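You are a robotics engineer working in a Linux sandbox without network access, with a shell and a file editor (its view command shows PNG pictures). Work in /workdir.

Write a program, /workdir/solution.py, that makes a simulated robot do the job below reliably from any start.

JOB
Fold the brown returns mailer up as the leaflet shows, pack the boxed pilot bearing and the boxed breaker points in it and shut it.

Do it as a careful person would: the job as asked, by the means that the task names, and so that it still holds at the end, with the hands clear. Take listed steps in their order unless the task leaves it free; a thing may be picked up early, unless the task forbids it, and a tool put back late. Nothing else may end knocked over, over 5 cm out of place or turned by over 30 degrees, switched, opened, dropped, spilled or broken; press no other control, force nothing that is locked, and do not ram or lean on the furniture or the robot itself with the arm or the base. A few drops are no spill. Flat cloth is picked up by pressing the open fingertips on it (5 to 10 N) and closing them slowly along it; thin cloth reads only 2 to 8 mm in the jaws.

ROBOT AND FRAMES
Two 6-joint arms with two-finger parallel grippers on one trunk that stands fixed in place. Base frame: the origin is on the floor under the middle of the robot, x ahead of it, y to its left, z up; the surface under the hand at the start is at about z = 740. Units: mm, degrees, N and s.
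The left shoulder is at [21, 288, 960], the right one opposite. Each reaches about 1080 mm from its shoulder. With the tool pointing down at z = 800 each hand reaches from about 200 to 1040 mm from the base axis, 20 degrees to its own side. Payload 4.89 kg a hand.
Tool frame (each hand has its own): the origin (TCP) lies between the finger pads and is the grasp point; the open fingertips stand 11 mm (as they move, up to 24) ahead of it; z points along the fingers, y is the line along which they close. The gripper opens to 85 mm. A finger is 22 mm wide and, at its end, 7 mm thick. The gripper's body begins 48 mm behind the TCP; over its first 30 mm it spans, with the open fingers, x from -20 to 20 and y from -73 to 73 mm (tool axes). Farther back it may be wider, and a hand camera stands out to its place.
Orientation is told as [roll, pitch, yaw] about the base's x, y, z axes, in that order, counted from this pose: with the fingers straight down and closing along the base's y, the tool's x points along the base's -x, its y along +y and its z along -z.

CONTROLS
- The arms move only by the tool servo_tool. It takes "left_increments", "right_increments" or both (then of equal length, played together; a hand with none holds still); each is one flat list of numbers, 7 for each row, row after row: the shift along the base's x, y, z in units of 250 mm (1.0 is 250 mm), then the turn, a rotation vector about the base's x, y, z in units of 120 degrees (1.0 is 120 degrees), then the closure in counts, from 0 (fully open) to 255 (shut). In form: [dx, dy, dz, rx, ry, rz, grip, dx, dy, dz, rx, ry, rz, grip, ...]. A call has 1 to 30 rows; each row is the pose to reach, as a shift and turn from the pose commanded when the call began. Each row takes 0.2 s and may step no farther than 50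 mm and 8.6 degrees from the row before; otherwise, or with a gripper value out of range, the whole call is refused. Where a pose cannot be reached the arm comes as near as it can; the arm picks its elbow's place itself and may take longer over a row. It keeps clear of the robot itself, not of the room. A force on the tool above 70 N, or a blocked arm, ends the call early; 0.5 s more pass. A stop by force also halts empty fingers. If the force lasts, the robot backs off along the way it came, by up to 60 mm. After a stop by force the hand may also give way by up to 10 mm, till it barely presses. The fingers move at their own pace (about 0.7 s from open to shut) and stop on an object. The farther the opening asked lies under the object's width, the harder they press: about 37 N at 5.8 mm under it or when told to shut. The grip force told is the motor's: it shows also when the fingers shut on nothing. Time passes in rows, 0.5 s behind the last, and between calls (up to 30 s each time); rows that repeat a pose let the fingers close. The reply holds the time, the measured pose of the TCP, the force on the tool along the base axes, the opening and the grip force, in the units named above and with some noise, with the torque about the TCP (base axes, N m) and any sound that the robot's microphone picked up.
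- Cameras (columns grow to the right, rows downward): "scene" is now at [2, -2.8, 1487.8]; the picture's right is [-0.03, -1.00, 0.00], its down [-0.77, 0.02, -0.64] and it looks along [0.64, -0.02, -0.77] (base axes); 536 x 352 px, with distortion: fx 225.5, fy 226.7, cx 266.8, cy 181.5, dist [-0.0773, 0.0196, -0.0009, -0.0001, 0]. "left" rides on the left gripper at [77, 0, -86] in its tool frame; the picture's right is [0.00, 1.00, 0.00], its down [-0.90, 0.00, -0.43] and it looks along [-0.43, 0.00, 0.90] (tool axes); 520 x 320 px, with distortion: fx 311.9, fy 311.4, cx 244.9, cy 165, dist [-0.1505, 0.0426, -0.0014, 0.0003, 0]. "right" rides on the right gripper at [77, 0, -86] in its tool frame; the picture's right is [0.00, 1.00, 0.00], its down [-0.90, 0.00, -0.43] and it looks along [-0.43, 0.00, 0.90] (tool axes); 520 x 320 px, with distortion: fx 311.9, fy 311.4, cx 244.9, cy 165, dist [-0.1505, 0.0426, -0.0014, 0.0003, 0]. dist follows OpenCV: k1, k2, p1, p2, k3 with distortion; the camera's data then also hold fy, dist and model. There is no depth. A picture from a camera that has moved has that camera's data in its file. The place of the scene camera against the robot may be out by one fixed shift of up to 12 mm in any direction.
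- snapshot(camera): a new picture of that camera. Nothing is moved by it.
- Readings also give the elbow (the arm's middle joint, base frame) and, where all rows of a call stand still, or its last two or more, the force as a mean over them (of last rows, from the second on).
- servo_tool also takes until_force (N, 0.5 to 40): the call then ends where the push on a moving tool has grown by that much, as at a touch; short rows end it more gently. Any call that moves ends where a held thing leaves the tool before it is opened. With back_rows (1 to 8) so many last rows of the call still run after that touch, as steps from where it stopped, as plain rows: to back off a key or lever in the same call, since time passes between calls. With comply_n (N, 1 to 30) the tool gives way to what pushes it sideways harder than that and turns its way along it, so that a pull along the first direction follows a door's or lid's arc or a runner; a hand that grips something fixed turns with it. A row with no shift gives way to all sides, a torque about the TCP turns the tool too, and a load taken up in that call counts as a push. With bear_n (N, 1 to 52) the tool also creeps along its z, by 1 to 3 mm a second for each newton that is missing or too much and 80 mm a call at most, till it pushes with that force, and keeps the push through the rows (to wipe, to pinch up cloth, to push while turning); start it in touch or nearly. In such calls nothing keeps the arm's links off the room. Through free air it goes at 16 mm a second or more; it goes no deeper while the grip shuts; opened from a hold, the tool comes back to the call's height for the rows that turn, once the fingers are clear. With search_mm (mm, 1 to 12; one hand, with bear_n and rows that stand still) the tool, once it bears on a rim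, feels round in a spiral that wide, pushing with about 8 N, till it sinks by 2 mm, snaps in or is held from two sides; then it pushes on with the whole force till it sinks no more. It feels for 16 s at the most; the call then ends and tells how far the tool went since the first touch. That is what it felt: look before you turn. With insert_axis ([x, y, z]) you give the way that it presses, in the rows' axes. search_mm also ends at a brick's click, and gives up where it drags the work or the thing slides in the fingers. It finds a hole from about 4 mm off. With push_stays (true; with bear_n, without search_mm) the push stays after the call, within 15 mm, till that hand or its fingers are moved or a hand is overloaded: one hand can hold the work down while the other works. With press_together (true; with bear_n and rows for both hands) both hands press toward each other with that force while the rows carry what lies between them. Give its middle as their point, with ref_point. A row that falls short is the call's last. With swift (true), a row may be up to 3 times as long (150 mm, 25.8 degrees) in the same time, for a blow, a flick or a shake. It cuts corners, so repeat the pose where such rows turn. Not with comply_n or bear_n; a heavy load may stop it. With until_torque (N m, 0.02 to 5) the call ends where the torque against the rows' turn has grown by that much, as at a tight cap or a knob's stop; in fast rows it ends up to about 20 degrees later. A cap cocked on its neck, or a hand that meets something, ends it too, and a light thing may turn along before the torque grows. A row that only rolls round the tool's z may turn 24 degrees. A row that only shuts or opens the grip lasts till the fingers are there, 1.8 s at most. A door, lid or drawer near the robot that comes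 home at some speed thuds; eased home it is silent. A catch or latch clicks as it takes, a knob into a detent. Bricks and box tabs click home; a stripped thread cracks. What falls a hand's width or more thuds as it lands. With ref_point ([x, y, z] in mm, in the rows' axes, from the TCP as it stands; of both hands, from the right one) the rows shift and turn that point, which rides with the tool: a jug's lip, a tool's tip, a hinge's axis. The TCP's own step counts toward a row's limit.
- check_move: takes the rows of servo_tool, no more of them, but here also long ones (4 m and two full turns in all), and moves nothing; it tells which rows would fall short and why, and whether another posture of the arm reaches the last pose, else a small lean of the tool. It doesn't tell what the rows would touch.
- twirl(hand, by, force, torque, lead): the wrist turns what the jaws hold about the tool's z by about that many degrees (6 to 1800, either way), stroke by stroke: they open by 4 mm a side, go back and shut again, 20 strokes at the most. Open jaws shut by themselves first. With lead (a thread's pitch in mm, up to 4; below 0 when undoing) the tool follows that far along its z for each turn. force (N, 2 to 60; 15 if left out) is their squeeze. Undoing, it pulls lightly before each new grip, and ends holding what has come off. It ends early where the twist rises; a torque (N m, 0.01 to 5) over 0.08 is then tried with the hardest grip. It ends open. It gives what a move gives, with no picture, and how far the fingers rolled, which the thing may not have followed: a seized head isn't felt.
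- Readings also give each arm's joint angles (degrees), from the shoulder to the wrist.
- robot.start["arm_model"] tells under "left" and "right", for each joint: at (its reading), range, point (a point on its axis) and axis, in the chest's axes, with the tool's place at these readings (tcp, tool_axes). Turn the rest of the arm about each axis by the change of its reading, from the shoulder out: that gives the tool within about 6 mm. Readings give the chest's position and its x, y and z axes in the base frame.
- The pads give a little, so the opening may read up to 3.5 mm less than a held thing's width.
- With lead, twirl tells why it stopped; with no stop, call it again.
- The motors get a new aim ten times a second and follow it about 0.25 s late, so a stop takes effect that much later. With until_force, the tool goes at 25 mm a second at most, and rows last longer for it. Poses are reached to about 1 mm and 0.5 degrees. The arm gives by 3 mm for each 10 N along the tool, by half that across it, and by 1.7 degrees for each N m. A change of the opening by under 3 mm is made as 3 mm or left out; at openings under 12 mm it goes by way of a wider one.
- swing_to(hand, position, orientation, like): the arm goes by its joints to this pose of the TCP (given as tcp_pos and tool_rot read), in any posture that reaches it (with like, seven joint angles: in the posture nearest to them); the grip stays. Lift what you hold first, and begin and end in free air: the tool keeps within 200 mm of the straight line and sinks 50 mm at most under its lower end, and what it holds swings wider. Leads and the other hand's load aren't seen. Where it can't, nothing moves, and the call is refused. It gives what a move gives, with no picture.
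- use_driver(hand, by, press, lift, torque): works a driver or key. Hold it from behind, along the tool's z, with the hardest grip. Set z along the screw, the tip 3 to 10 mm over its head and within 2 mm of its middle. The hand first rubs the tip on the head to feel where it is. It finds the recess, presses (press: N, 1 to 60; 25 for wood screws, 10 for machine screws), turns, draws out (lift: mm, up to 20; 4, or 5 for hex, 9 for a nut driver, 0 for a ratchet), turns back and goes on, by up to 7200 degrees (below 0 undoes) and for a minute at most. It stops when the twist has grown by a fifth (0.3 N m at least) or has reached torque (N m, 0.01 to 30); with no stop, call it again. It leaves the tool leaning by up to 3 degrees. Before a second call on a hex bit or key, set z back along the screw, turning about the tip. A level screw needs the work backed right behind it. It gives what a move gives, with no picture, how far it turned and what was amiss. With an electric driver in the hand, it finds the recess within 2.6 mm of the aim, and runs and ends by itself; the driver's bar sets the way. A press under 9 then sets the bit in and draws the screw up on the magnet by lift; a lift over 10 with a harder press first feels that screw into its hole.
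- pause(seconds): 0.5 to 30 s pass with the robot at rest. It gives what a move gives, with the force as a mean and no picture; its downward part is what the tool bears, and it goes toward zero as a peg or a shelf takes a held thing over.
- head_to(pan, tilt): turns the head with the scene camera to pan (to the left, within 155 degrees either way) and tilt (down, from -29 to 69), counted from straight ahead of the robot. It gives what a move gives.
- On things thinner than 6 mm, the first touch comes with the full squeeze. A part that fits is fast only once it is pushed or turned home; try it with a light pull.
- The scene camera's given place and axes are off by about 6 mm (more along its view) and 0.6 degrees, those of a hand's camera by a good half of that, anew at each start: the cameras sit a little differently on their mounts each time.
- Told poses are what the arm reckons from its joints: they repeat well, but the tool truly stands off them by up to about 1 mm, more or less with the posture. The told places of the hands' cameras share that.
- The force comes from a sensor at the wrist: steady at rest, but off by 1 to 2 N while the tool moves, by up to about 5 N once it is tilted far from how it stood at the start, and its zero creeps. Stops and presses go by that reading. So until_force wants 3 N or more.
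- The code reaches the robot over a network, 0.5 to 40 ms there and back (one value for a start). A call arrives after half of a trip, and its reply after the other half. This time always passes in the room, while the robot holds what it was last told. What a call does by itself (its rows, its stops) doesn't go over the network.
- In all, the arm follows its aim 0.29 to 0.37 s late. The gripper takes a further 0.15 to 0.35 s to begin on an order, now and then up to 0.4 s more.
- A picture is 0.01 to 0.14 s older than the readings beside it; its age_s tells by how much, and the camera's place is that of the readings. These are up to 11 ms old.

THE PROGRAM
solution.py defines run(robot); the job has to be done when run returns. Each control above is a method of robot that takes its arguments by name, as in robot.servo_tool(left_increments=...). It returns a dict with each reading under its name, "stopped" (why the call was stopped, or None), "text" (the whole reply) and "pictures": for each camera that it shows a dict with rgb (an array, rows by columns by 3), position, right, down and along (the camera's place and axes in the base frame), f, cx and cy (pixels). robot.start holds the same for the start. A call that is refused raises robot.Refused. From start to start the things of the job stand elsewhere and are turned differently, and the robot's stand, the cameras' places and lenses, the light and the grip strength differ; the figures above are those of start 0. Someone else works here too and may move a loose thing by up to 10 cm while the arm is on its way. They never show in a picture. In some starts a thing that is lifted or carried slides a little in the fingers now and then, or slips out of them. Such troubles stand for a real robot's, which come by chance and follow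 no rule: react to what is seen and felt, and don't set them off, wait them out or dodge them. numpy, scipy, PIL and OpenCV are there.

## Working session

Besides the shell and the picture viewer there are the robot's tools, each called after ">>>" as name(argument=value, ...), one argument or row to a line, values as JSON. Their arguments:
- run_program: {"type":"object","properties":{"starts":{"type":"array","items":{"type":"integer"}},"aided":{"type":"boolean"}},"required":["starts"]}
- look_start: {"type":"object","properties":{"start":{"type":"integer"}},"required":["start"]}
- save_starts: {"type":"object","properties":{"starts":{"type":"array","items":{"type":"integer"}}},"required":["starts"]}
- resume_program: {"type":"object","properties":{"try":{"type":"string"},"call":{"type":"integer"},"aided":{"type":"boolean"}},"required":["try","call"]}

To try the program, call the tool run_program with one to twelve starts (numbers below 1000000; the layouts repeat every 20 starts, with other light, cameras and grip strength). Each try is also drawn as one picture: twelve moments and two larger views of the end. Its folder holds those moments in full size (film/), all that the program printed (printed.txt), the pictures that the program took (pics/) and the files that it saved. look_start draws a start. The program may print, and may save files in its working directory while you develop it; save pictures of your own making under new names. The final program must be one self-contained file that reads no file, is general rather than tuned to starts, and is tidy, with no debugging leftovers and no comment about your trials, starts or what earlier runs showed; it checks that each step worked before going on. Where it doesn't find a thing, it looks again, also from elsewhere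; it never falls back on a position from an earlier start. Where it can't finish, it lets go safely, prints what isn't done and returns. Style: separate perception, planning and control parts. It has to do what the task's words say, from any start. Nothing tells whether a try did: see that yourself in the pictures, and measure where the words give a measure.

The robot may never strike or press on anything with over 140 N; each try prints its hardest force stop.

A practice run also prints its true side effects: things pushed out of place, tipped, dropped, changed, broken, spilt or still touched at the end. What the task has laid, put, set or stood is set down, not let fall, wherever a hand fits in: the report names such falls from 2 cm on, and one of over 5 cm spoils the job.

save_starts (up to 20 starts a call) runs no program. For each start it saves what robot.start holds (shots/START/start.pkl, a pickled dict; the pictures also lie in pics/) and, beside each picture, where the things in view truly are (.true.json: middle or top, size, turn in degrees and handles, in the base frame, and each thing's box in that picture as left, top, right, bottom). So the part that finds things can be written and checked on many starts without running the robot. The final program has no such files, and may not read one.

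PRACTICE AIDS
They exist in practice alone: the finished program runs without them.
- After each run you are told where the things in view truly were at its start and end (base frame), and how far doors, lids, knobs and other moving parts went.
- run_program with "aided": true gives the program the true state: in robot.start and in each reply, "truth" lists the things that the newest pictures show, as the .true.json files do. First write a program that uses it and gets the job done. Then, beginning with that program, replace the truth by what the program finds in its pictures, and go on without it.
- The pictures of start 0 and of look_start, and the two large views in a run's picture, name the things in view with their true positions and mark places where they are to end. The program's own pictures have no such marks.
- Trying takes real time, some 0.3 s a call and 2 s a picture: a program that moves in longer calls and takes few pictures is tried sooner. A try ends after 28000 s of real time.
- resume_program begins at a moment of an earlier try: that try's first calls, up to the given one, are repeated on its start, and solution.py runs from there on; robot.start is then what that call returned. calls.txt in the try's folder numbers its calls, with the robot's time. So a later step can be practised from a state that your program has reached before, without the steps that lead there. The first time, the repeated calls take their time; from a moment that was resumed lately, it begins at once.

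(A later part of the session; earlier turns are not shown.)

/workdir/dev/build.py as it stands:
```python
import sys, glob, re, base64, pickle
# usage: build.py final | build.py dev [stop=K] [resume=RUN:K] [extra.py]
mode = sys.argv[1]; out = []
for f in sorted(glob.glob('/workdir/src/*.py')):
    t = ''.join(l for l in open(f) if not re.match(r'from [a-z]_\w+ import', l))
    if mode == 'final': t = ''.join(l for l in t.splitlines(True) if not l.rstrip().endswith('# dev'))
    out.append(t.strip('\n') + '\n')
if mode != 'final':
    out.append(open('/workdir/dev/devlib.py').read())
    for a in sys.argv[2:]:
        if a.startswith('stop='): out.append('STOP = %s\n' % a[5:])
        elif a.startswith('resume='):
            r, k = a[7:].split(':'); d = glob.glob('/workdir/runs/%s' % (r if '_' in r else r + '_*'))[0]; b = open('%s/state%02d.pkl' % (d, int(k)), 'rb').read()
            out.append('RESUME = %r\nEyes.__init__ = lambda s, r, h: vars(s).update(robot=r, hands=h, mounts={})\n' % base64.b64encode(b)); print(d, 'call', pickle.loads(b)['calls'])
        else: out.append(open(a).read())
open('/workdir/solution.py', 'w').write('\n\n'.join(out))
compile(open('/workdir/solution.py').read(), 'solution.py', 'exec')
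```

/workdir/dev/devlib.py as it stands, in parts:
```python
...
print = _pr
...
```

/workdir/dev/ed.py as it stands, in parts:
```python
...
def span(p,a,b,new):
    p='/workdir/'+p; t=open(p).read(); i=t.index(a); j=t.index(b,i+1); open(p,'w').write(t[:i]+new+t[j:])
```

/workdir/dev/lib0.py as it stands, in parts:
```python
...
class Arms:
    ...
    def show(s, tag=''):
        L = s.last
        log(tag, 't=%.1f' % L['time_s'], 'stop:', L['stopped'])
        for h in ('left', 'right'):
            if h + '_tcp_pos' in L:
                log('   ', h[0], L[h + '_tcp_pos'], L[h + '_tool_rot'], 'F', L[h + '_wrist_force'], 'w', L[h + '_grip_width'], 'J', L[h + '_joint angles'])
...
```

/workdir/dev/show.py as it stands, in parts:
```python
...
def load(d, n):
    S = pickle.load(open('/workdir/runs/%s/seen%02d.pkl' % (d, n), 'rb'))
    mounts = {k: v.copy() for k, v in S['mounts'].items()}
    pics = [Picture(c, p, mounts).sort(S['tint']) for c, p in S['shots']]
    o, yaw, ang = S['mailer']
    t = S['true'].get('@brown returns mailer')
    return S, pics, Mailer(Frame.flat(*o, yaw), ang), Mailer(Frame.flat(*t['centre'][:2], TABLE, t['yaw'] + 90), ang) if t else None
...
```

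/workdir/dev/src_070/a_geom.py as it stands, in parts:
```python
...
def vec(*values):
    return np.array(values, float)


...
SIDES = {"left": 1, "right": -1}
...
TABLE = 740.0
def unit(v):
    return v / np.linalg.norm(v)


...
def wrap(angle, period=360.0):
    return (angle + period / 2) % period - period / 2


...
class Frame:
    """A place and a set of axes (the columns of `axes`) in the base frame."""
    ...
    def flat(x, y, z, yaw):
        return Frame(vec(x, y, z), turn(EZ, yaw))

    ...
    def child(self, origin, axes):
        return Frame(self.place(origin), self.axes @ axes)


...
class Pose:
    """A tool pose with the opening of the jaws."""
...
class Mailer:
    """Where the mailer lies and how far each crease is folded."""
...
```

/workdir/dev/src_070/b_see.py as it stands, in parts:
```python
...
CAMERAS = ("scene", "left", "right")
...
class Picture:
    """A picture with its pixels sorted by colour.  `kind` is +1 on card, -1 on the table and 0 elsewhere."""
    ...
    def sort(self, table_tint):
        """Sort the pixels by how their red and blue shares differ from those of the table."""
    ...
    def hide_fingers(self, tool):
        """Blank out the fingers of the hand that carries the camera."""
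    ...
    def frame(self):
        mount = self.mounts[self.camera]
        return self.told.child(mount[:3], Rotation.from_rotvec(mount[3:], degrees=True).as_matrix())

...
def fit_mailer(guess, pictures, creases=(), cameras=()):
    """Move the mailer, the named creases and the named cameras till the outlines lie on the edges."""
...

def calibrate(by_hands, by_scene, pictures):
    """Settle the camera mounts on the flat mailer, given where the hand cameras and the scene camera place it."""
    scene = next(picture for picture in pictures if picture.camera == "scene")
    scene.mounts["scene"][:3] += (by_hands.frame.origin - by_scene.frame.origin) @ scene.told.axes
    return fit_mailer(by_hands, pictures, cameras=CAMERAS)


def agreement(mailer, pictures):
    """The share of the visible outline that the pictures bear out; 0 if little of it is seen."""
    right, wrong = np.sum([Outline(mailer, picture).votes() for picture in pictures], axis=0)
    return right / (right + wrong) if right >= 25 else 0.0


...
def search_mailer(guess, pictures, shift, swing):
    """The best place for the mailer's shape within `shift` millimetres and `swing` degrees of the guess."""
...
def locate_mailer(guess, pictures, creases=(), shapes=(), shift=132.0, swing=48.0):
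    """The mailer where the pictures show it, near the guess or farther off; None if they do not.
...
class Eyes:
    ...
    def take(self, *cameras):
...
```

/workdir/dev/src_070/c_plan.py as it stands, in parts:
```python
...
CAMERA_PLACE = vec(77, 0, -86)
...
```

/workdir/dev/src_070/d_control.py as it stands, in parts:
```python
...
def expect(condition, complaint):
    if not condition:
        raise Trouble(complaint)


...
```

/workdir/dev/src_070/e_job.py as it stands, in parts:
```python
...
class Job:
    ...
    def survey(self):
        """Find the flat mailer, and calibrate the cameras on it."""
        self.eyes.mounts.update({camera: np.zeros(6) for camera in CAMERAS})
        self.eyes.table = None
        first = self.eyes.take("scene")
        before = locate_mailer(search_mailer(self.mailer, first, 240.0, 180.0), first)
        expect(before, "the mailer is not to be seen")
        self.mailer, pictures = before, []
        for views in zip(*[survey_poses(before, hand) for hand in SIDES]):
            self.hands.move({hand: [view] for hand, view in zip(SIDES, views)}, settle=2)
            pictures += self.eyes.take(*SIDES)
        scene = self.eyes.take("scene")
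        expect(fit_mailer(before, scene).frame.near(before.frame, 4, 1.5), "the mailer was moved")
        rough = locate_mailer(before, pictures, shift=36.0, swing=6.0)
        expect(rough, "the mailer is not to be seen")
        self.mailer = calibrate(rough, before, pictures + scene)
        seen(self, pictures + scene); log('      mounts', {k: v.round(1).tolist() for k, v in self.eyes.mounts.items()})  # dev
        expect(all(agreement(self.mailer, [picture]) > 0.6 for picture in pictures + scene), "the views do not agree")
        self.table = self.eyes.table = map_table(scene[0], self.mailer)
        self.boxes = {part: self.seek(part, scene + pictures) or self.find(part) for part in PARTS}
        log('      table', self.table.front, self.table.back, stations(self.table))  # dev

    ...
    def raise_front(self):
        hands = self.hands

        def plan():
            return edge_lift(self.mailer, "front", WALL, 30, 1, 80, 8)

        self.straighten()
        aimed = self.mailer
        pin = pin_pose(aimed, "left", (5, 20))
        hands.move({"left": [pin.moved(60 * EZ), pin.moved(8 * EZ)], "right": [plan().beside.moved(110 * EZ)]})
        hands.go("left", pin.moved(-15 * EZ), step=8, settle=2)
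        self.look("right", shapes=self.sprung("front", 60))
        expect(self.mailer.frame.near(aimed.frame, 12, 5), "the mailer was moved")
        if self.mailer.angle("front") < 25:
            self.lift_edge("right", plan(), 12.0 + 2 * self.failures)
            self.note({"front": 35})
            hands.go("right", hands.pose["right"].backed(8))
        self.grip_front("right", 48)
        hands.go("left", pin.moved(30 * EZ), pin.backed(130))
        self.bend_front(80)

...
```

```bash
cd /workdir && python3 dev/show.py 070_start142 1 && python3 - <<'E'
import cv2
a=cv2.imread('/tmp/show.png'); print(a.shape); cv2.imwrite('/tmp/show.png',cv2.resize(a,None,fx=0.8,fy=0.8,interpolation=cv2.INTER_AREA))
E
grep -h "mounts" runs/0[5-7]*/log.txt | sort -u | cut -c1-200; grep -h -m2 "share" runs/0[5-7]*_start*/log.txt | grep -E "\), \(.*\), \(.*\), \(" | sort | head -20
```

```text
(2000, 1300, 3)
      mounts {'scene': [-0.2, 3.6, 11.3, 0.5, 0.1, -0.5], 'left': [0.4, 0.2, -0.0, -0.3, -0.4, 0.3], 'right': [3.7, 2.3, -4.0, 0.1, 0.1, 0.5]}
      mounts {'scene': [-0.3, 3.4, -5.0, 0.0, 0.9, 0.7], 'left': [1.6, -2.1, 10.0, -0.1, -0.1, 0.2], 'right': [0.1, 1.6, -3.2, 0.2, 0.1, 0.5]}
      mounts {'scene': [-0.3, 6.9, 9.8, -0.3, -0.5, 0.6], 'left': [-5.0, -4.7, -2.0, -0.8, 0.4, 0.8], 'right': [5.0, -2.4, 1.2, -0.5, -0.4, 0.3]}
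      mounts {'scene': [-0.4, 3.8, 2.5, 0.4, 0.6, -0.3], 'left': [-4.2, -5.2, 4.0, -0.7, 0.3, -0.4], 'right': [1.2, -1.2, 1.5, -0.4, 0.2, -0.0]}
      mounts {'scene': [-0.6, 11.4, 5.8, -0.2, -0.0, 0.5], 'left': [1.0, 1.0, -4.4, -0.5, 0.1, -0.2], 'right': [-3.8, 0.6, 2.4, 0.1, 0.1, -0.2]}
      mounts {'scene': [-0.6, 9.6, -14.3, -0.1, 0.2, -0.2], 'left': [-1.3, -6.2, 2.6, -0.5, -0.0, -0.3], 'right': [-0.1, 0.5, -7.0, -0.5, 0.3, -0.2]}
      mounts {'scene': [-1.2, 5.5, 6.1, 0.2, 0.2, 1.0], 'left': [-0.2, -1.6, -6.5, -0.0, -0.4, 0.8], 'right': [8.4, -0.9, -4.4, -0.8, -0.6, 0.1]}
      mounts {'scene': [-2.5, 1.4, 5.6, -0.0, 0.2, 0.2], 'left': [2.8, 3.0, -2.5, 0.0, -0.1, -0.0], 'right': [-2.7, 2.6, -1.1, -0.0, 0.1, 0.3]}
      mounts {'scene': [-2.5, 10.2, 8.2, -0.4, -0.3, -0.3], 'left': [-2.7, -0.4, -2.6, -0.2, -0.0, 0.4], 'right': [-1.0, 1.3, 2.5, -0.5, 0.0, 0.0]}
      mounts {'scene': [-2.8, 5.6, 8.1, 0.5, 0.7, -0.2], 'left': [-5.5, -3.6, 5.7, -0.5, 0.4, -0.3], 'right': [6.3, -3.1, 2.5, -0.6, -0.3, -0.1]}
      mounts {'scene': [-2.9, 7.3, 11.2, -0.2, -0.4, 0.1], 'left': [5.6, -0.9, 5.9, 0.5, -0.2, -0.5], 'right': [-2.5, 0.8, 9.2, 0.3, 0.1, 0.0]}
      mounts {'scene': [-5.1, 0.6, -3.4, 0.2, -0.3, -0.1], 'left': [3.8, -2.0, 2.2, -0.1, -0.6, 0.3], 'right': [1.2, 1.7, -0.8, 0.0, 0.1, 0.2]}
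      mounts {'scene': [-8.5, 3.9, 13.9, -0.2, -0.1, 0.2], 'left': [1.0, -0.6, -3.6, -0.4, -0.2, 0.2], 'right': [3.3, -0.5, -3.7, -0.1, -0.3, 0.7]}
      mounts {'scene': [0.4, 3.6, 11.3, 0.5, 0.0, -0.5], 'left': [0.3, 0.1, -0.1, -0.4, -0.4, 0.3], 'right': [3.5, 2.4, -4.0, 0.1, 0.1, 0.5]}
      mounts {'scene': [0.7, 5.0, 0.1, -0.4, -0.1, 0.6], 'left': [2.8, -2.5, -0.8, -0.1, 0.0, 0.4], 'right': [-0.9, -2.7, -0.7, -0.3, 0.0, 0.1]}
      mounts {'scene': [0.7, 6.4, 5.0, -0.4, -0.4, -0.4], 'left': [-1.8, -1.6, 2.6, 0.1, 0.3, -0.0], 'right': [0.9, -4.0, 5.9, -0.1, 0.1, 0.0]}
      mounts {'scene': [1.3, 7.2, 6.6, 0.2, -0.1, -0.7], 'left': [-2.0, -5.9, -0.1, -0.3, 0.4, -0.3], 'right': [1.2, 2.6, -1.4, -0.4, 0.1, -0.5]}
      mounts {'scene': [1.6, 3.6, -3.4, -0.1, -0.3, 0.1], 'left': [-2.0, -1.3, -5.0, -0.1, 0.3, -0.6], 'right': [-0.4, 1.6, -5.9, -0.1, 0.5, -0.3]}
      mounts {'scene': [1.7, 0.6, -6.5, -0.1, -0.1, -0.6], 'left': [1.5, 1.9, -1.8, -0.2, -0.2, -0.2], 'right': [-1.4, 3.4, 0.4, 0.0, 0.5, 0.1]}
      mounts {'scene': [12.1, 6.7, 13.6, -0.4, 0.5, -0.3], 'left': [-1.4, 0.0, -7.6, -0.3, 0.3, -0.2], 'right': [2.6, -1.4, 0.8, -0.3, 0.2, -0.7]}
      mounts {'scene': [2.3, 1.8, 8.0, 0.1, 0.4, -0.2], 'left': [0.8, 5.6, 2.3, -0.1, -0.0, 0.1], 'right': [-0.7, 1.7, -3.4, -0.0, -0.2, 0.2]}
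      mounts {'scene': [2.8, -1.3, 15.8, 0.1, 0.7, 0.4], 'left': [-1.7, -1.0, -6.5, 0.1, 0.1, 0.1], 'right': [1.1, 1.1, 6.2, 0.1, -0.2, 0.2]}
      mounts {'scene': [3.3, 5.9, 0.1, 0.0, 0.3, 0.9], 'left': [2.6, -2.8, 2.9, -0.4, -0.4, 0.1], 'right': [-1.8, 0.6, -3.6, 0.2, -0.5, 0.8]}
      mounts {'scene': [3.9, 4.4, 11.6, -0.3, 0.3, -0.2], 'left': [-0.0, 2.9, -1.7, -0.2, 0.3, -0.3], 'right': [0.3, 2.6, -11.6, -0.0, -0.0, -0.4]}
      mounts {'scene': [5.3, -0.1, 9.7, -0.3, 0.1, -0.1], 'left': [-0.3, 0.4, 4.1, 0.0, 0.1, -0.4], 'right': [-1.9, -1.1, 1.0, 0.1, 0.2, -0.2]}
      mounts {'scene': [5.3, 2.5, 6.2, 0.2, -0.3, -0.6], 'left': [-1.8, -0.8, 0.4, -0.3, 0.2, -0.6], 'right': [-1.4, -0.8, -2.2, -0.5, 0.2, -0.6]}
      mounts {'scene': [5.8, 4.8, -1.8, 0.4, -0.2, 0.1], 'left': [-2.7, 1.9, -5.7, 0.0, 0.3, 0.1], 'right': [-1.8, -6.9, -0.6, -0.1, 0.1, -0.2]}
      mounts {'scene': [6.1, 6.1, -5.2, 0.1, 0.7, -0.2], 'left': [1.1, 5.6, -11.1, 0.2, -0.1, -0.6], 'right': [0.4, 3.0, 0.1, -0.2, 0.3, 0.1]}
      mounts {'scene': [8.4, 7.6, 4.3, 0.1, 0.3, -0.2], 'left': [1.6, 1.9, 2.9, -0.0, 0.6, -0.6], 'right': [0.2, -2.4, 0.9, -0.1, -0.1, -0.6]}
      mounts {'scene': [8.6, 11.1, 2.7, -0.1, 0.5, 0.5], 'left': [-3.7, -0.3, 1.5, -0.2, 0.1, -0.1], 'right': [-1.6, 0.0, -3.5, -0.5, -0.1, -0.3]}
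      share 0.52 [(61, 33), (139, 9), (37, 108), (68, 132)]
      share 0.57 [(64, 41), (60, 47), (91, 61), (66, 62)]
      share 0.69 [(62, 73), (42, 90), (170, 17), (142, 9)]
      share 0.72 [(49, 32), (81, 44), (93, 69), (191, 20)]
      share 0.72 [(81, 53), (128, 21), (127, 56), (145, 56)]
      share 0.74 [(117, 9), (24, 101), (165, 18), (104, 17)]
      share 0.74 [(88, 19), (133, 19), (112, 34), (78, 71)]
      share 0.75 [(107, 9), (21, 116), (215, 8), (108, 16)]
      share 0.76 [(143, 6), (135, 6), (100, 42), (69, 91)]
      share 0.80 [(93, 51), (141, 12), (146, 40), (120, 24)]
      share 0.81 [(41, 28), (148, 13), (112, 33), (129, 25)]
      share 0.82 [(84, 2), (31, 93), (224, 4), (179, 12)]
      share 0.83 [(51, 17), (76, 29), (163, 12), (82, 19)]
      share 0.83 [(56, 26), (150, 3), (74, 66), (224, 5)]
      share 0.83 [(64, 52), (43, 14), (140, 27), (244, 5)]
      share 0.85 [(144, 12), (78, 18), (165, 7), (114, 53)]
      share 0.85 [(56, 33), (132, 12), (132, 26), (175, 18)]
      share 0.85 [(93, 39), (60, 18), (193, 13), (115, 11)]
      share 0.86 [(123, 12), (149, 11), (89, 29), (116, 23)]
      share 0.86 [(93, 5), (144, 9), (252, 3), (42, 66)]
```

View /tmp/show.png

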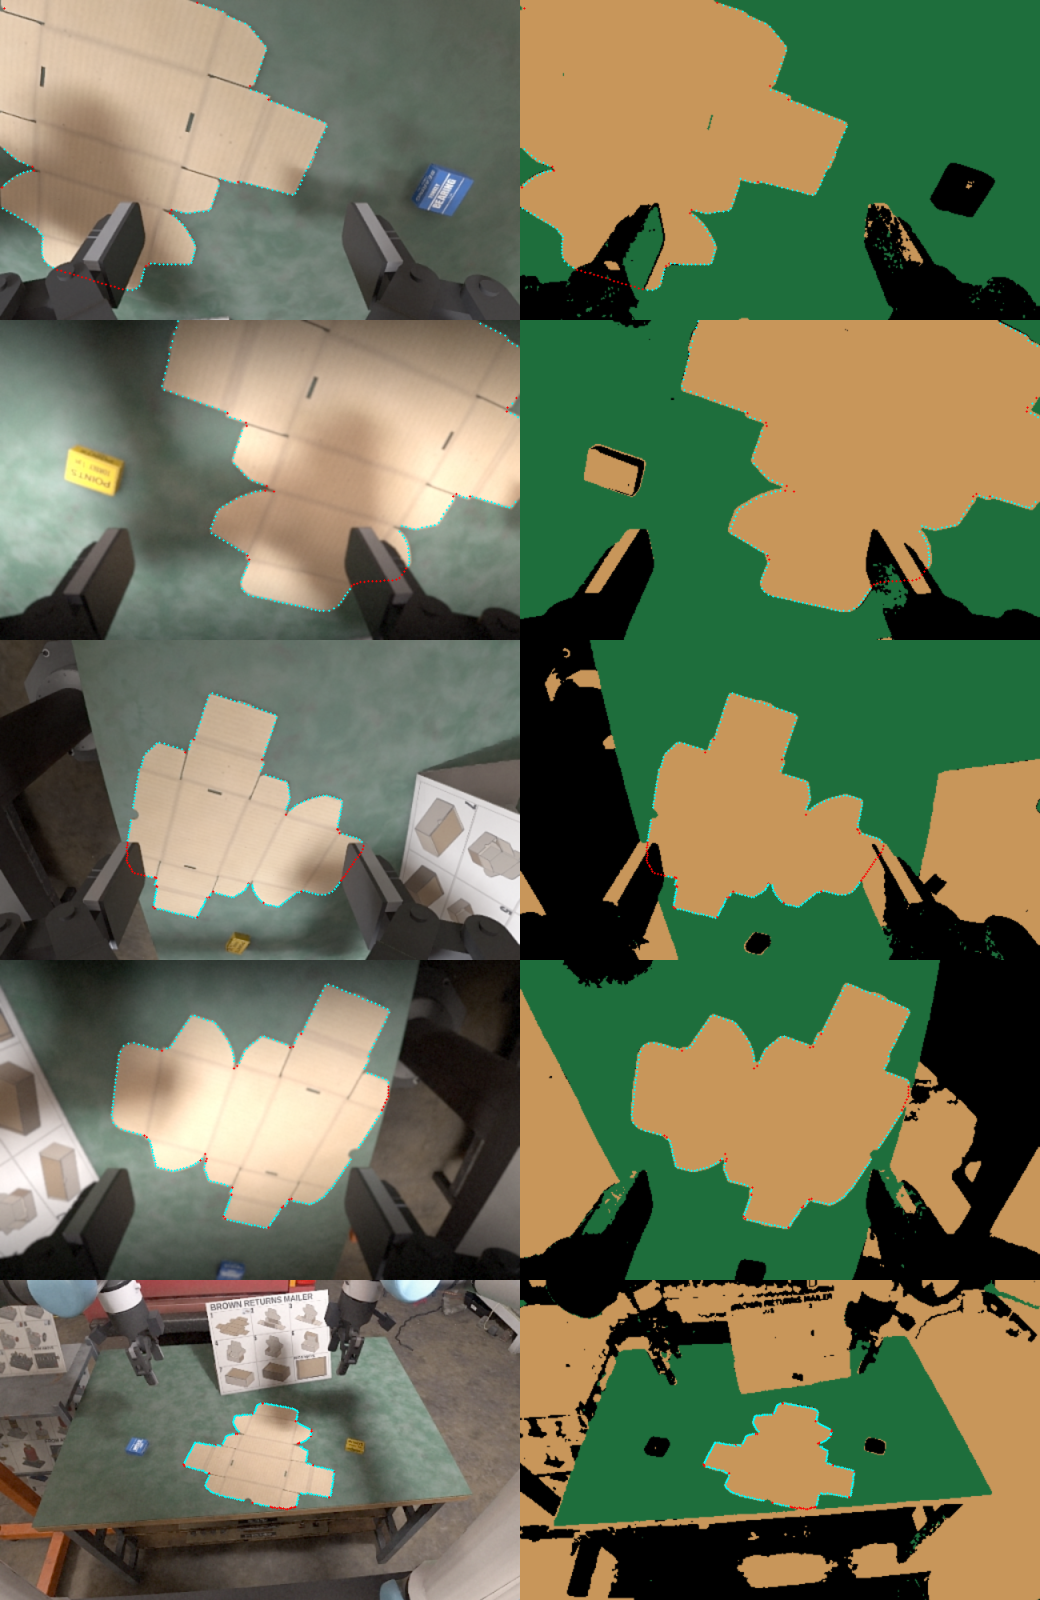

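```bash
cd /workdir && nproc && for f in runs/05[6-9]*/log.txt runs/06*/log.txt runs/07*/log.txt; do awk -v f=$f '/^== 2/{on=1} /^== 3/{on=0} on&&/bite/{b=$0} on&&/lifted/{print substr(f,6,12), substr(b,3,60), "=>", substr($0,12,75)}' $f; done | sed 's/w[0-9.]* //g' | cut -c1-170; ls runs/*/seen01.pkl | wc -l
```

```text
2
056_start102 bite 0.5  t67 L[-3,2,31] R[-11,-1,4] | 561 -6 74 =>  t71 L[4,0,31] R[-11,-1,1] front=69 | 562 -6 741 y-2 t0
056_start104 bite -0.1 t89 L[-2,1,30] R[-14,-3,5] | 558 4 741 =>  t93 L[5,1,29] R[-14,-2,0] front=69 | 560 4 741 y2 t0
056_start105 bite -0.4 t53 L[-3,1,31] R[-13,-2,3] | 626 0 741 =>  t57 L[6,-1,28] R[-15,-2,-2] front=68 | 628 1 741 y-2 t0
056_start106 bite 0.4  t68 L[-1,-1,32] R[-12,-1,1] | 564 2 74 =>  t72 L[6,-3,30] R[-12,0,0] front=70 | 564 2 741 y3 t0
056_start107 bite 1.3  t48 L[-1,2,30] R[-11,-2,1] | 610 3 741 =>  t52 L[6,1,28] R[-16,-2,8] front=70 | 610 3 741 y2 t0
058_start103 bite 0.1  t61 L[-3,2,31] R[-11,-3,2] | 609 1 741 =>  t65 L[1,0,30] R[-10,-1,-1] front=70 | 610 1 741 y2 t0
058_start108 bite 0.8  t84 L[0,1,30] R[-13,-1,3] | 574 1 741  =>  t88 L[7,0,29] R[-12,0,-2] front=68 | 575 1 741 y-2 t0
058_start111 bite 0.8  t90 L[-2,2,28] R[-12,-4,2] | 617 -1 74 =>  t94 L[6,0,26] R[-10,-4,1] front=70 | 618 0 741 y4 t0
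058_start112 bite 0.6  t46 L[-2,2,30] R[-10,-1,2] | 615 -8 74 =>  t50 L[2,1,30] R[-11,0,2] front=70 | 615 -8 741 y5 t0
058_start113 bite -0.0 t66 L[-2,0,30] R[-12,1,1] | 562 -4 741 =>  t70 L[4,-1,30] R[-14,4,1] front=69 | 563 -4 741 y-3 t0
058_start114 bite -0.4 t69 L[-2,0,32] R[-12,0,2] | 555 3 741  =>  t73 L[3,-1,32] R[-11,3,1] front=69 | 556 3 741 y-4 t0
061_start117 bite 9.1  t51 L[-4,1,29] R[-3,0,5] | 616 -6 741  =>  t57 L[-4,1,29] R[1,-1,-1] | 616 -6 741 y1 t0
061_start117 bite 1.4  t93 L[1,1,27] R[-12,-1,0] | 622 -3 741 =>  t97 L[13,-2,25] R[-17,-4,5] front=68 | 622 -3 741 y2 t0
061_start118 bite 0.4  t69 L[-2,2,31] R[-11,-3,2] | 566 -2 74 =>  t73 L[5,1,29] R[-13,-5,2] front=69 | 568 -2 741 y3 t0
061_start119 bite 1.3  t99 L[-1,0,32] R[-13,0,4] | 562 3 741  =>  t103 L[4,-1,30] R[-10,1,3] front=70 | 563 3 741 y1 t0
061_start120 bite -0.5 t65 L[0,3,30] R[-12,-1,2] | 566 -4 741 =>  t69 L[5,0,29] R[-13,-3,-2] front=69 | 568 -3 741 y0 t0
061_start129 bite 0.4  t48 L[-2,0,31] R[-13,-1,3] | 609 1 741 =>  t52 L[4,-2,30] R[-12,-1,0] front=70 | 610 1 741 y-3 t0
061_start130 bite 0.4  t74 L[-3,1,26] R[-11,0,3] | 662 2 741  =>  t78 L[0,0,26] R[-9,0,1] front=70 | 663 2 741 y-1 t0
070_start140 bite 0.7  t62 L[-2,2,29] R[-12,-2,3] | 566 0 741 =>  t66 L[4,1,27] R[-12,0,-2] front=69 | 567 0 741 y0 t0
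070_start141 bite 1.3  t74 L[-4,3,31] R[-10,-2,2] | 569 -3 74 =>  t78 L[4,1,29] R[-10,0,-1] front=69 | 570 -3 741 y4 t0
070_start142 bite 0.7  t86 L[-2,0,32] R[-12,-1,2] | 557 -1 74 =>  t90 L[6,-2,30] R[-13,2,1] front=69 | 559 -1 741 y-5 t0
070_start143 bite -0.3 t65 L[-3,2,31] R[-11,-2,2] | 612 -1 74 =>  t70 L[-2,2,31] R[0,0,-2] | 612 -1 741 y3 t0
070_start143 bite 0.3  t104 L[-1,3,31] R[-13,-4,2] | 615 2 74 =>  t108 L[8,1,28] R[-15,0,-4] front=69 | 616 2 741 y4 t0
070_start144 bite 0.3  t65 L[-1,0,33] R[-12,-1,2] | 562 1 741 =>  t69 L[2,0,32] R[-8,-4,0] front=70 | 562 1 741 y3 t0
070_start145 bite 0.0  t60 L[-3,1,30] R[-11,0,2] | 612 0 741  =>  t64 L[1,0,29] R[-9,0,-3] front=70 | 613 0 741 y0 t0
070_start146 bite -1.4 t68 L[-2,2,34] R[-12,-2,2] | 562 1 741 =>  t72 L[6,0,31] R[-14,-2,0] front=69 | 563 1 741 y2 t0
070_start147 bite 0.4  t50 L[-1,1,30] R[-11,-2,0] | 615 2 741 =>  t55 L[8,0,27] R[-14,-3,0] front=69 | 615 2 741 y2 t0
42
```

```bash
cd /workdir && python3 - <<'E'
import sys
sys.path.insert(0,'dev'); from ed import *
sub(J,'12.0 + 2 * self.failures','13.0 + 1.5 * self.failures')
sub(J,'''        rough = locate_mailer(before, pictures, shift=36.0, swing=6.0)
        expect(rough, "the mailer is not to be seen")
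        self.mailer = calibrate(rough, before, pictures + scene)
''','''        self.mailer = calibrate(before, pictures, scene[0])
''')
span(B,'def calibrate(','def agreement(','''def calibrate(by_scene, pictures, scene):
    """Settle the camera mounts on the flat mailer, which the scene camera alone places at `by_scene`."""
    by_hands = fit_mailer(search_mailer(by_scene, pictures, 36.0, 0.0), pictures)
    scene.mounts["scene"][:3] += (by_hands.frame.origin - by_scene.frame.origin) @ scene.told.axes
    return fit_mailer(by_hands, [*pictures, scene], cameras=CAMERAS)


''')
E
sed -n '/^def calibrate/,/^def agreement/p' src/b_see.py
cat > dev/calib.py <<'E'
import sys, glob, pickle, numpy as np
sys.path.insert(0,'/workdir/src'); sys.path.insert(0,'/workdir/dev')
import b_see
from b_see import *
import a_geom
from multiprocessing import Pool
b_see.log=lambda *a:None
K=float(sys.argv[1]); N=int(sys.argv[2])
def one(f):
    S=pickle.load(open(f,'rb'))
    if [c for c,_ in S['shots']]!=['left','right','left','right','scene']: return []
    t=S['true'].get('@brown returns mailer')
    if not t: return []
    rng=np.random.default_rng(abs(hash(f))%9999); out=[]
    for k in range(N):
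        mounts={c:v.copy() for c,v in S['mounts'].items()}
        pics=[Picture(c,p,mounts).sort(S['tint']) for c,p in S['shots']]
        if k:
            err={c:rng.normal(0,1,6)*K*(vec(6,6,9,.6,.6,.6) if c=='scene' else vec(3,3,5,.4,.4,.4)) for c in mounts}
            err['scene'][:3]+=unit(rng.normal(0,1,3))*12
            for p in pics:
                e=err[p.camera]; p.told=p.frame.child(e[:3],Rotation.from_rotvec(e[3:],degrees=True).as_matrix())
        for p in pics[:4]:
            p.hidden[:]=False
            # fingers: use a tool pose from the camera
            ax=p.frame.axes@np.array([[0,1,0],[-.903,0,-.43],[-.43,0,.903]])
            from c_plan import CAMERA_PLACE
            p.hide_fingers(Pose(p.frame.origin-ax@CAMERA_PLACE,ax,85.))
        for c in mounts: mounts[c][:]=0
        m0=Mailer(Frame.flat(600,0,TABLE,0)); first=pics[4:]
        before=locate_mailer(search_mailer(m0,first,240.,180.),first)
        if before is None: out.append((f,k,'none')); continue
        m=calibrate(before,pics[:4],pics[4])
        ag=[agreement(m,[p]) for p in pics]
        out.append((f[14:28],k,np.round(min(ag),2),np.round((m.frame.origin-t['centre'])[:2],1),round(wrap(m.frame.yaw-t['yaw']-90),1)))
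    return out
if __name__=='__main__':
    fs=sorted(glob.glob('/workdir/runs/05[6-9]*/seen01.pkl')+glob.glob('/workdir/runs/0[6-9]*/seen01.pkl'))
    R=[r for o in Pool(2).map(one,fs) for r in o]
    print(len(R)); 
    for r in R:
        if r[2]=='none' or r[2]<0.8 or np.abs(r[3]).max()>3.5 or abs(r[4])>1.2: print(r)
E
OMP_NUM_THREADS=1 OPENBLAS_NUM_THREADS=1 timeout 560 python3 dev/calib.py 1.3 4
```

```text
def calibrate(by_scene, pictures, scene):
    """Settle the camera mounts on the flat mailer, which the scene camera alone places at `by_scene`."""
    by_hands = fit_mailer(search_mailer(by_scene, pictures, 36.0, 0.0), pictures)
    scene.mounts["scene"][:3] += (by_hands.frame.origin - by_scene.frame.origin) @ scene.told.axes
    return fit_mailer(by_hands, [*pictures, scene], cameras=CAMERAS)


def agreement(mailer, pictures):
104
```

```bash
cd /workdir && OMP_NUM_THREADS=1 OPENBLAS_NUM_THREADS=1 timeout 560 python3 dev/calib.py 2.0 4; python3 dev/build.py dev; grep -A14 "== 8" runs/061_start120/log.txt | cut -c1-200
```

```text
104
('/workdir/runs/056_start102/seen01.pkl', 1, 'none')
('/workdir/runs/056_start103/seen01.pkl', 1, 'none')
('/workdir/runs/058_start114/seen01.pkl', 3, 'none')
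('/workdir/runs/061_start119/seen01.pkl', 3, 'none')
('/workdir/runs/061_start129/seen01.pkl', 3, 'none')
('/workdir/runs/070_start141/seen01.pkl', 3, 'none')
('/workdir/runs/070_start142/seen01.pkl', 2, 'none')
('/workdir/runs/070_start144/seen01.pkl', 3, 'none')
== 8 pack the boxed breaker points (call 168)
      share 0.96 [(289, 25), (227, 0), (225, 2)]
  seen14 t0 569 1 y0.4 err -0.6 -0.3 +0.4 lid=-1/0
  yellow by scene 588 -436 y95  err -0.8 -2.0 +2
  yellow by right 590 -436 y93  err +0.7 -1.8 -0
  yellow by right 590 -436 y93  err +0.5 -1.8 +0
  picked    t317 L[2,1,0] w85.2 R[0,0,0] w36.0 | 570 1 741 y0 t0
  !! stopped in row 14 (right hand): the held thing left the tool; the commanded pose is now the measured one
PRINT Could not pack the boxed breaker points: the part slipped out
  TROUBLE the part slipped out t322 L[2,1,0] w85.2 R[-1,0,-1] w0.0 | 570 1 741 y0 t0
      share 0.95 [(293, 32), (227, 0), (223, 4)]
  seen15 t0 569 1 y0.4 err -0.6 -0.3 +0.4 lid=-1/0
      share 0.96 [(297, 29), (230, 0), (224, 3)]
  seen16 t0 569 1 y0.4 err -0.6 -0.2 +0.4 lid=-1/0
  yellow by scene 547 -251 y18  err -3.8 -1.0 -1
```

```bash
cd /workdir && python3 - <<'E'
import sys
sys.path.insert(0,'dev'); from ed import *
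sub(J,'''        first = self.eyes.take("scene")
        before = locate_mailer(search_mailer(self.mailer, first, 240.0, 180.0), first)
        expect(before, "the mailer is not to be seen")
''','''        first = self.eyes.take("scene", *(SIDES if self.failures else ()))
        before = fit_mailer(search_mailer(self.mailer, first, 240.0, 180.0), first[:1])
        expect(agreement(before, first[:1]) > 0.2, "the mailer is not to be seen")
''')
s=open('dev/calib.py').read()
s=s.replace("before=locate_mailer(search_mailer(m0,first,240.,180.),first)\n        if before is None: out.append((f,k,'none')); continue","before=fit_mailer(search_mailer(m0,first,240.,180.),first)\n        if agreement(before,first)<=0.3: out.append((f,k,'none',agreement(before,first))); continue")
open('dev/calib.py','w').write(s)
E
OMP_NUM_THREADS=1 OPENBLAS_NUM_THREADS=1 timeout 560 python3 dev/calib.py 2.0 5; python3 dev/build.py dev
```

```text
130
('056_start104/s', 4, np.float64(0.0), array([-90.4,  61.4]), -0.6)
('056_start106/s', 1, np.float64(0.91), array([0.6, 1.8]), -1.3)
('/workdir/runs/058_start112/seen01.pkl', 3, 'none', np.float64(0.2742857142857143))
('061_start118/s', 2, np.float64(0.0), array([33.2, 78.3]), 0.3)
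```

```bash
cd /workdir && sed -i 's/search_mailer(by_scene, pictures, 36.0, 0.0)/search_mailer(by_scene, pictures, 72.0, 0.0)/' src/b_see.py && python3 dev/build.py dev
```

```text
(no output)
```

>>> run_program(
  starts=[148,149,150,151,152,153,154,155,156,157,158,159],
  aided=true,
)

```text
start 148: the program ran to its end; ended at 465 s after 277 calls; force stops 0; side effects: none; picture: runs/071_start148/film.png
truly, at the start (base frame, mm): brown returns mailer middle [616.0, -164.0, 741.0], turned -121.0 degrees; boxed pilot bearing middle [681.0, 229.0, 749.0], turned 14.0 degrees; brown returns mailer inside top [619.0, -166.0, 743.0], turned -121.0 degrees; boxed breaker points middle [638.0, -425.0, 749.0], turned 63.0 degrees; brown returns mailer right inner wall middle [520.0, -326.0, 741.0], turned to -0.0 degrees (shut 90.0, open 0.0); brown returns mailer right lid wing middle [706.0, -333.0, 741.0], turned to 0.0 degrees (shut 90.0, open 0.0); brown returns mailer right back ear middle [631.0, -298.0, 741.0], turned to 0.0 degrees (shut 90.0, open 0.0); brown returns mailer right wall top middle [537.0, -297.0, 741.0], turned to -0.0 degrees (shut 90.0, open 0.0); brown returns mailer right outer wall middle [555.0, -267.0, 741.0], turned to -0.0 degrees (shut 90.0, open 0.0); brown returns mailer left front ear middle [600.0, -29.0, 741.0], turned to -0.0 degrees (shut 90.0, open 0.0); brown returns mailer lid middle [757.0, -247.0, 741.0], turned to -0.0 degrees (shut 90.0, open 0.0); brown returns mailer back wall middle [687.0, -206.0, 741.0], turned to -0.0 degrees (shut 90.0, open 0.0); brown returns mailer left wall top middle [695.0, -30.0, 741.0], turned to -0.0 degrees (shut 90.0, open 0.0); brown returns mailer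 left inner wall middle [712.0, -1.0, 741.0], turned to -0.0 degrees (shut 90.0, open 0.0); brown returns mailer right front ear middle [491.0, -215.0, 741.0], turned to -0.0 degrees (shut 90.0, open 0.0); brown returns mailer left outer wall middle [677.0, -60.0, 741.0], turned to -0.0 degrees (shut 90.0, open 0.0)
truly, at the end (base frame, mm): brown returns mailer left wall top middle [574.0, 87.0, 804.0], turned to 92.3 degrees (shut 90.0, open 0.0); brown returns mailer right wall top middle [574.0, -83.0, 804.0], turned to 91.7 degrees (shut 90.0, open 0.0); brown returns mailer left lid wing middle [576.0, 79.0, 779.0], turned to 89.0 degrees (shut 90.0, open 0.0); brown returns mailer left outer wall middle [574.0, 90.0, 773.0], turned to 89.6 degrees (shut 90.0, open 0.0); brown returns mailer left inner wall middle [574.0, 83.0, 774.0], turned to 87.0 degrees (shut 90.0, open 0.0); brown returns mailer right lid wing middle [576.0, -76.0, 779.0], turned to 89.0 degrees (shut 90.0, open 0.0); brown returns mailer right outer wall middle [574.0, -87.0, 773.0], turned to 89.6 degrees (shut 90.0, open 0.0); brown returns mailer right inner wall middle [574.0, -80.0, 774.0], turned to 87.6 degrees (shut 90.0, open 0.0); brown returns mailer lid middle [574.0, 2.0, 802.0], turned to 91.5 degrees (shut 90.0, open 0.0); brown returns mailer back wall middle [625.0, 2.0, 773.0], turned to 91.1 degrees (shut 90.0, open 0.0); brown returns mailer front wall middle [522.0, 2.0, 773.0], turned to 89.2 degrees (shut 90.0, open 0.0); mailer leaflet middle [1016.0, -25.0, 873.0], turned -78.0 degrees
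truly, parts that move: brown returns mailer right inner wall turns from 90 (shut) to 0 (open) degrees: -0 at the start, -0.4 to 109.5 on the way, 87.6 at the end; brown returns mailer right lid wing turns from 90 (shut) to 0 (open) degrees: 0 at the start, 0 to 169.1 on the way, 89 at the end; brown returns mailer right back ear turns from 90 (shut) to 0 (open) degrees: 0 at the start, -54.9 to 162.3 on the way, 89.4 at the end; brown returns mailer right wall top turns from 90 (shut) to 0 (open) degrees: -0 at the start, -0 to 98.3 on the way, 91.7 at the end; brown returns mailer right outer wall turns from 90 (shut) to 0 (open) degrees: -0 at the start, -0 to 90.4 on the way, 89.6 at the end; brown returns mailer left front ear turns from 90 (shut) to 0 (open) degrees: -0 at the start, -0 to 169.1 on the way, 89.5 at the end; brown returns mailer lid turns from 90 (shut) to 0 (open) degrees: -0 at the start, -32.6 to 91.5 on the way, 91.5 at the end; brown returns mailer back wall turns from 90 (shut) to 0 (open) degrees: -0 at the start, -0 to 155.2 on the way, 91.1 at the end
The mailer is folded, packed and shut.

start 149: the program ran to its end; ended at 455 s after 277 calls; force stops 0; side effects: none; picture: runs/071_start149/film.png
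truly, at the start (base frame, mm): brown returns mailer middle [626.0, 7.0, 741.0], turned -147.0 degrees; boxed pilot bearing middle [691.0, 300.0, 749.0], turned 33.0 degrees; brown returns mailer inside top [628.0, 4.0, 743.0], turned -147.0 degrees; boxed breaker points middle [707.0, -319.0, 749.0], turned -25.0 degrees; brown returns mailer left front ear middle [672.0, 134.0, 741.0], turned to -0.0 degrees (shut 90.0, open 0.0); brown returns mailer right lid wing middle [631.0, -185.0, 741.0], turned to 0.0 degrees (shut 90.0, open 0.0); brown returns mailer right back ear middle [580.0, -120.0, 741.0], turned to 0.0 degrees (shut 90.0, open 0.0); brown returns mailer left inner wall middle [784.0, 110.0, 741.0], turned to -0.0 degrees (shut 90.0, open 0.0); brown returns mailer left wall top middle [756.0, 92.0, 741.0], turned to -0.0 degrees (shut 90.0, open 0.0); brown returns mailer left outer wall middle [726.0, 73.0, 741.0], turned to -0.0 degrees (shut 90.0, open 0.0); brown returns mailer right wall top middle [496.0, -77.0, 741.0], turned to -0.0 degrees (shut 90.0, open 0.0); brown returns mailer right inner wall middle [467.0, -95.0, 741.0], turned to -0.0 degrees (shut 90.0, open 0.0); brown returns mailer right outer wall middle [525.0, -58.0, 741.0], turned to -0.0 degrees (shut 90.0, open 0.0); brown returns mailer lid middle [715.0, -131.0, 741.0], turned to -0.0 degrees (shut 90.0, open 0.0); brown returns mailer front wall middle [581.0, 77.0, 741.0], turned to 0.0 degrees (shut 90.0, open 0.0); brown returns mailer back wall middle [671.0, -62.0, 741.0], turned to -0.0 degrees (shut 90.0, open 0.0)
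truly, at the end (base frame, mm): brown returns mailer left wall top middle [578.0, 86.0, 804.0], turned to 92.3 degrees (shut 90.0, open 0.0); brown returns mailer right wall top middle [569.0, -84.0, 804.0], turned to 90.8 degrees (shut 90.0, open 0.0); brown returns mailer left lid wing middle [579.0, 78.0, 779.0], turned to 89.0 degrees (shut 90.0, open 0.0); brown returns mailer left outer wall middle [578.0, 89.0, 773.0], turned to 89.6 degrees (shut 90.0, open 0.0); brown returns mailer left inner wall middle [578.0, 82.0, 774.0], turned to 87.1 degrees (shut 90.0, open 0.0); brown returns mailer right lid wing middle [571.0, -76.0, 779.0], turned to 89.1 degrees (shut 90.0, open 0.0); brown returns mailer right outer wall middle [569.0, -87.0, 773.0], turned to 89.6 degrees (shut 90.0, open 0.0); brown returns mailer right inner wall middle [570.0, -80.0, 774.0], turned to 88.6 degrees (shut 90.0, open 0.0); brown returns mailer lid middle [574.0, 1.0, 802.0], turned to 91.5 degrees (shut 90.0, open 0.0); brown returns mailer back wall middle [624.0, -2.0, 773.0], turned to 91.2 degrees (shut 90.0, open 0.0); brown returns mailer front wall middle [522.0, 4.0, 773.0], turned to 89.2 degrees (shut 90.0, open 0.0); mailer leaflet middle [1058.0, 149.0, 873.0], turned -85.0 degrees
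truly, parts that move: brown returns mailer left front ear turns from 90 (shut) to 0 (open) degrees: -0 at the start, -0 to 169.5 on the way, 89.4 at the end; brown returns mailer right lid wing turns from 90 (shut) to 0 (open) degrees: 0 at the start, 0 to 168.9 on the way, 89.1 at the end; brown returns mailer right back ear turns from 90 (shut) to 0 (open) degrees: 0 at the start, -51.6 to 159.3 on the way, 89.4 at the end; brown returns mailer left inner wall turns from 90 (shut) to 0 (open) degrees: -0 at the start, -0 to 109 on the way, 87.1 at the end; brown returns mailer left wall top turns from 90 (shut) to 0 (open) degrees: -0 at the start, -0 to 98.7 on the way, 92.3 at the end; brown returns mailer left outer wall turns from 90 (shut) to 0 (open) degrees: -0 at the start, -0 to 90.4 on the way, 89.6 at the end; brown returns mailer right wall top turns from 90 (shut) to 0 (open) degrees: -0 at the start, -0 to 98.7 on the way, 90.8 at the end; brown returns mailer right inner wall turns from 90 (shut) to 0 (open) degrees: -0 at the start, -0.3 to 108.3 on the way, 88.6 at the end
The mailer is folded, packed and shut.

start 150: the program ran to its end; ended at 484 s after 276 calls; force stops 0; side effects: none; picture: runs/071_start150/film.png
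truly, at the start (base frame, mm): brown returns mailer middle [687.0, -89.0, 741.0], turned -141.0 degrees; boxed pilot bearing middle [778.0, 253.0, 749.0], turned 79.0 degrees; brown returns mailer inside top [689.0, -92.0, 743.0], turned -141.0 degrees; boxed breaker points middle [728.0, -390.0, 749.0], turned 15.0 degrees; brown returns mailer right lid wing middle [713.0, -280.0, 741.0], turned to 0.0 degrees (shut 90.0, open 0.0); brown returns mailer right back ear middle [655.0, -220.0, 741.0], turned to 0.0 degrees (shut 90.0, open 0.0); brown returns mailer right inner wall middle [540.0, -208.0, 741.0], turned to -0.0 degrees (shut 90.0, open 0.0); brown returns mailer right wall top middle [567.0, -187.0, 741.0], turned to -0.0 degrees (shut 90.0, open 0.0); brown returns mailer right outer wall middle [594.0, -165.0, 741.0], turned to -0.0 degrees (shut 90.0, open 0.0); brown returns mailer lid middle [790.0, -217.0, 741.0], turned to -0.0 degrees (shut 90.0, open 0.0); brown returns mailer tuck flap middle [839.0, -277.0, 741.0], turned to -0.0 degrees (shut 90.0, open 0.0); brown returns mailer back wall middle [739.0, -153.0, 741.0], turned to -0.0 degrees (shut 90.0, open 0.0); brown returns mailer front wall middle [634.0, -25.0, 741.0], turned to 0.0 degrees (shut 90.0, open 0.0); brown returns mailer left front ear middle [719.0, 42.0, 741.0], turned to -0.0 degrees (shut 90.0, open 0.0); brown returns mailer right front ear middle [552.0, -94.0, 741.0], turned to -0.0 degrees (shut 90.0, open 0.0); brown returns mailer left outer wall middle [780.0, -13.0, 741.0], turned to -0.0 degrees (shut 90.0, open 0.0)
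truly, at the end (base frame, mm): brown returns mailer right wall top middle [600.0, -77.0, 804.0], turned to 93.1 degrees (shut 90.0, open 0.0); brown returns mailer left wall top middle [586.0, 93.0, 804.0], turned to 92.3 degrees (shut 90.0, open 0.0); brown returns mailer left lid wing middle [589.0, 86.0, 779.0], turned to 89.0 degrees (shut 90.0, open 0.0); brown returns mailer right lid wing middle [601.0, -69.0, 779.0], turned to 89.0 degrees (shut 90.0, open 0.0); brown returns mailer right outer wall middle [600.0, -80.0, 773.0], turned to 89.6 degrees (shut 90.0, open 0.0); brown returns mailer left outer wall middle [586.0, 97.0, 773.0], turned to 89.6 degrees (shut 90.0, open 0.0); brown returns mailer right inner wall middle [600.0, -73.0, 773.0], turned to 86.3 degrees (shut 90.0, open 0.0); brown returns mailer left inner wall middle [587.0, 89.0, 774.0], turned to 87.1 degrees (shut 90.0, open 0.0); brown returns mailer lid middle [594.0, 8.0, 802.0], turned to 91.5 degrees (shut 90.0, open 0.0); brown returns mailer back wall middle [644.0, 12.0, 773.0], turned to 91.1 degrees (shut 90.0, open 0.0); brown returns mailer front wall middle [541.0, 4.0, 773.0], turned to 89.2 degrees (shut 90.0, open 0.0)
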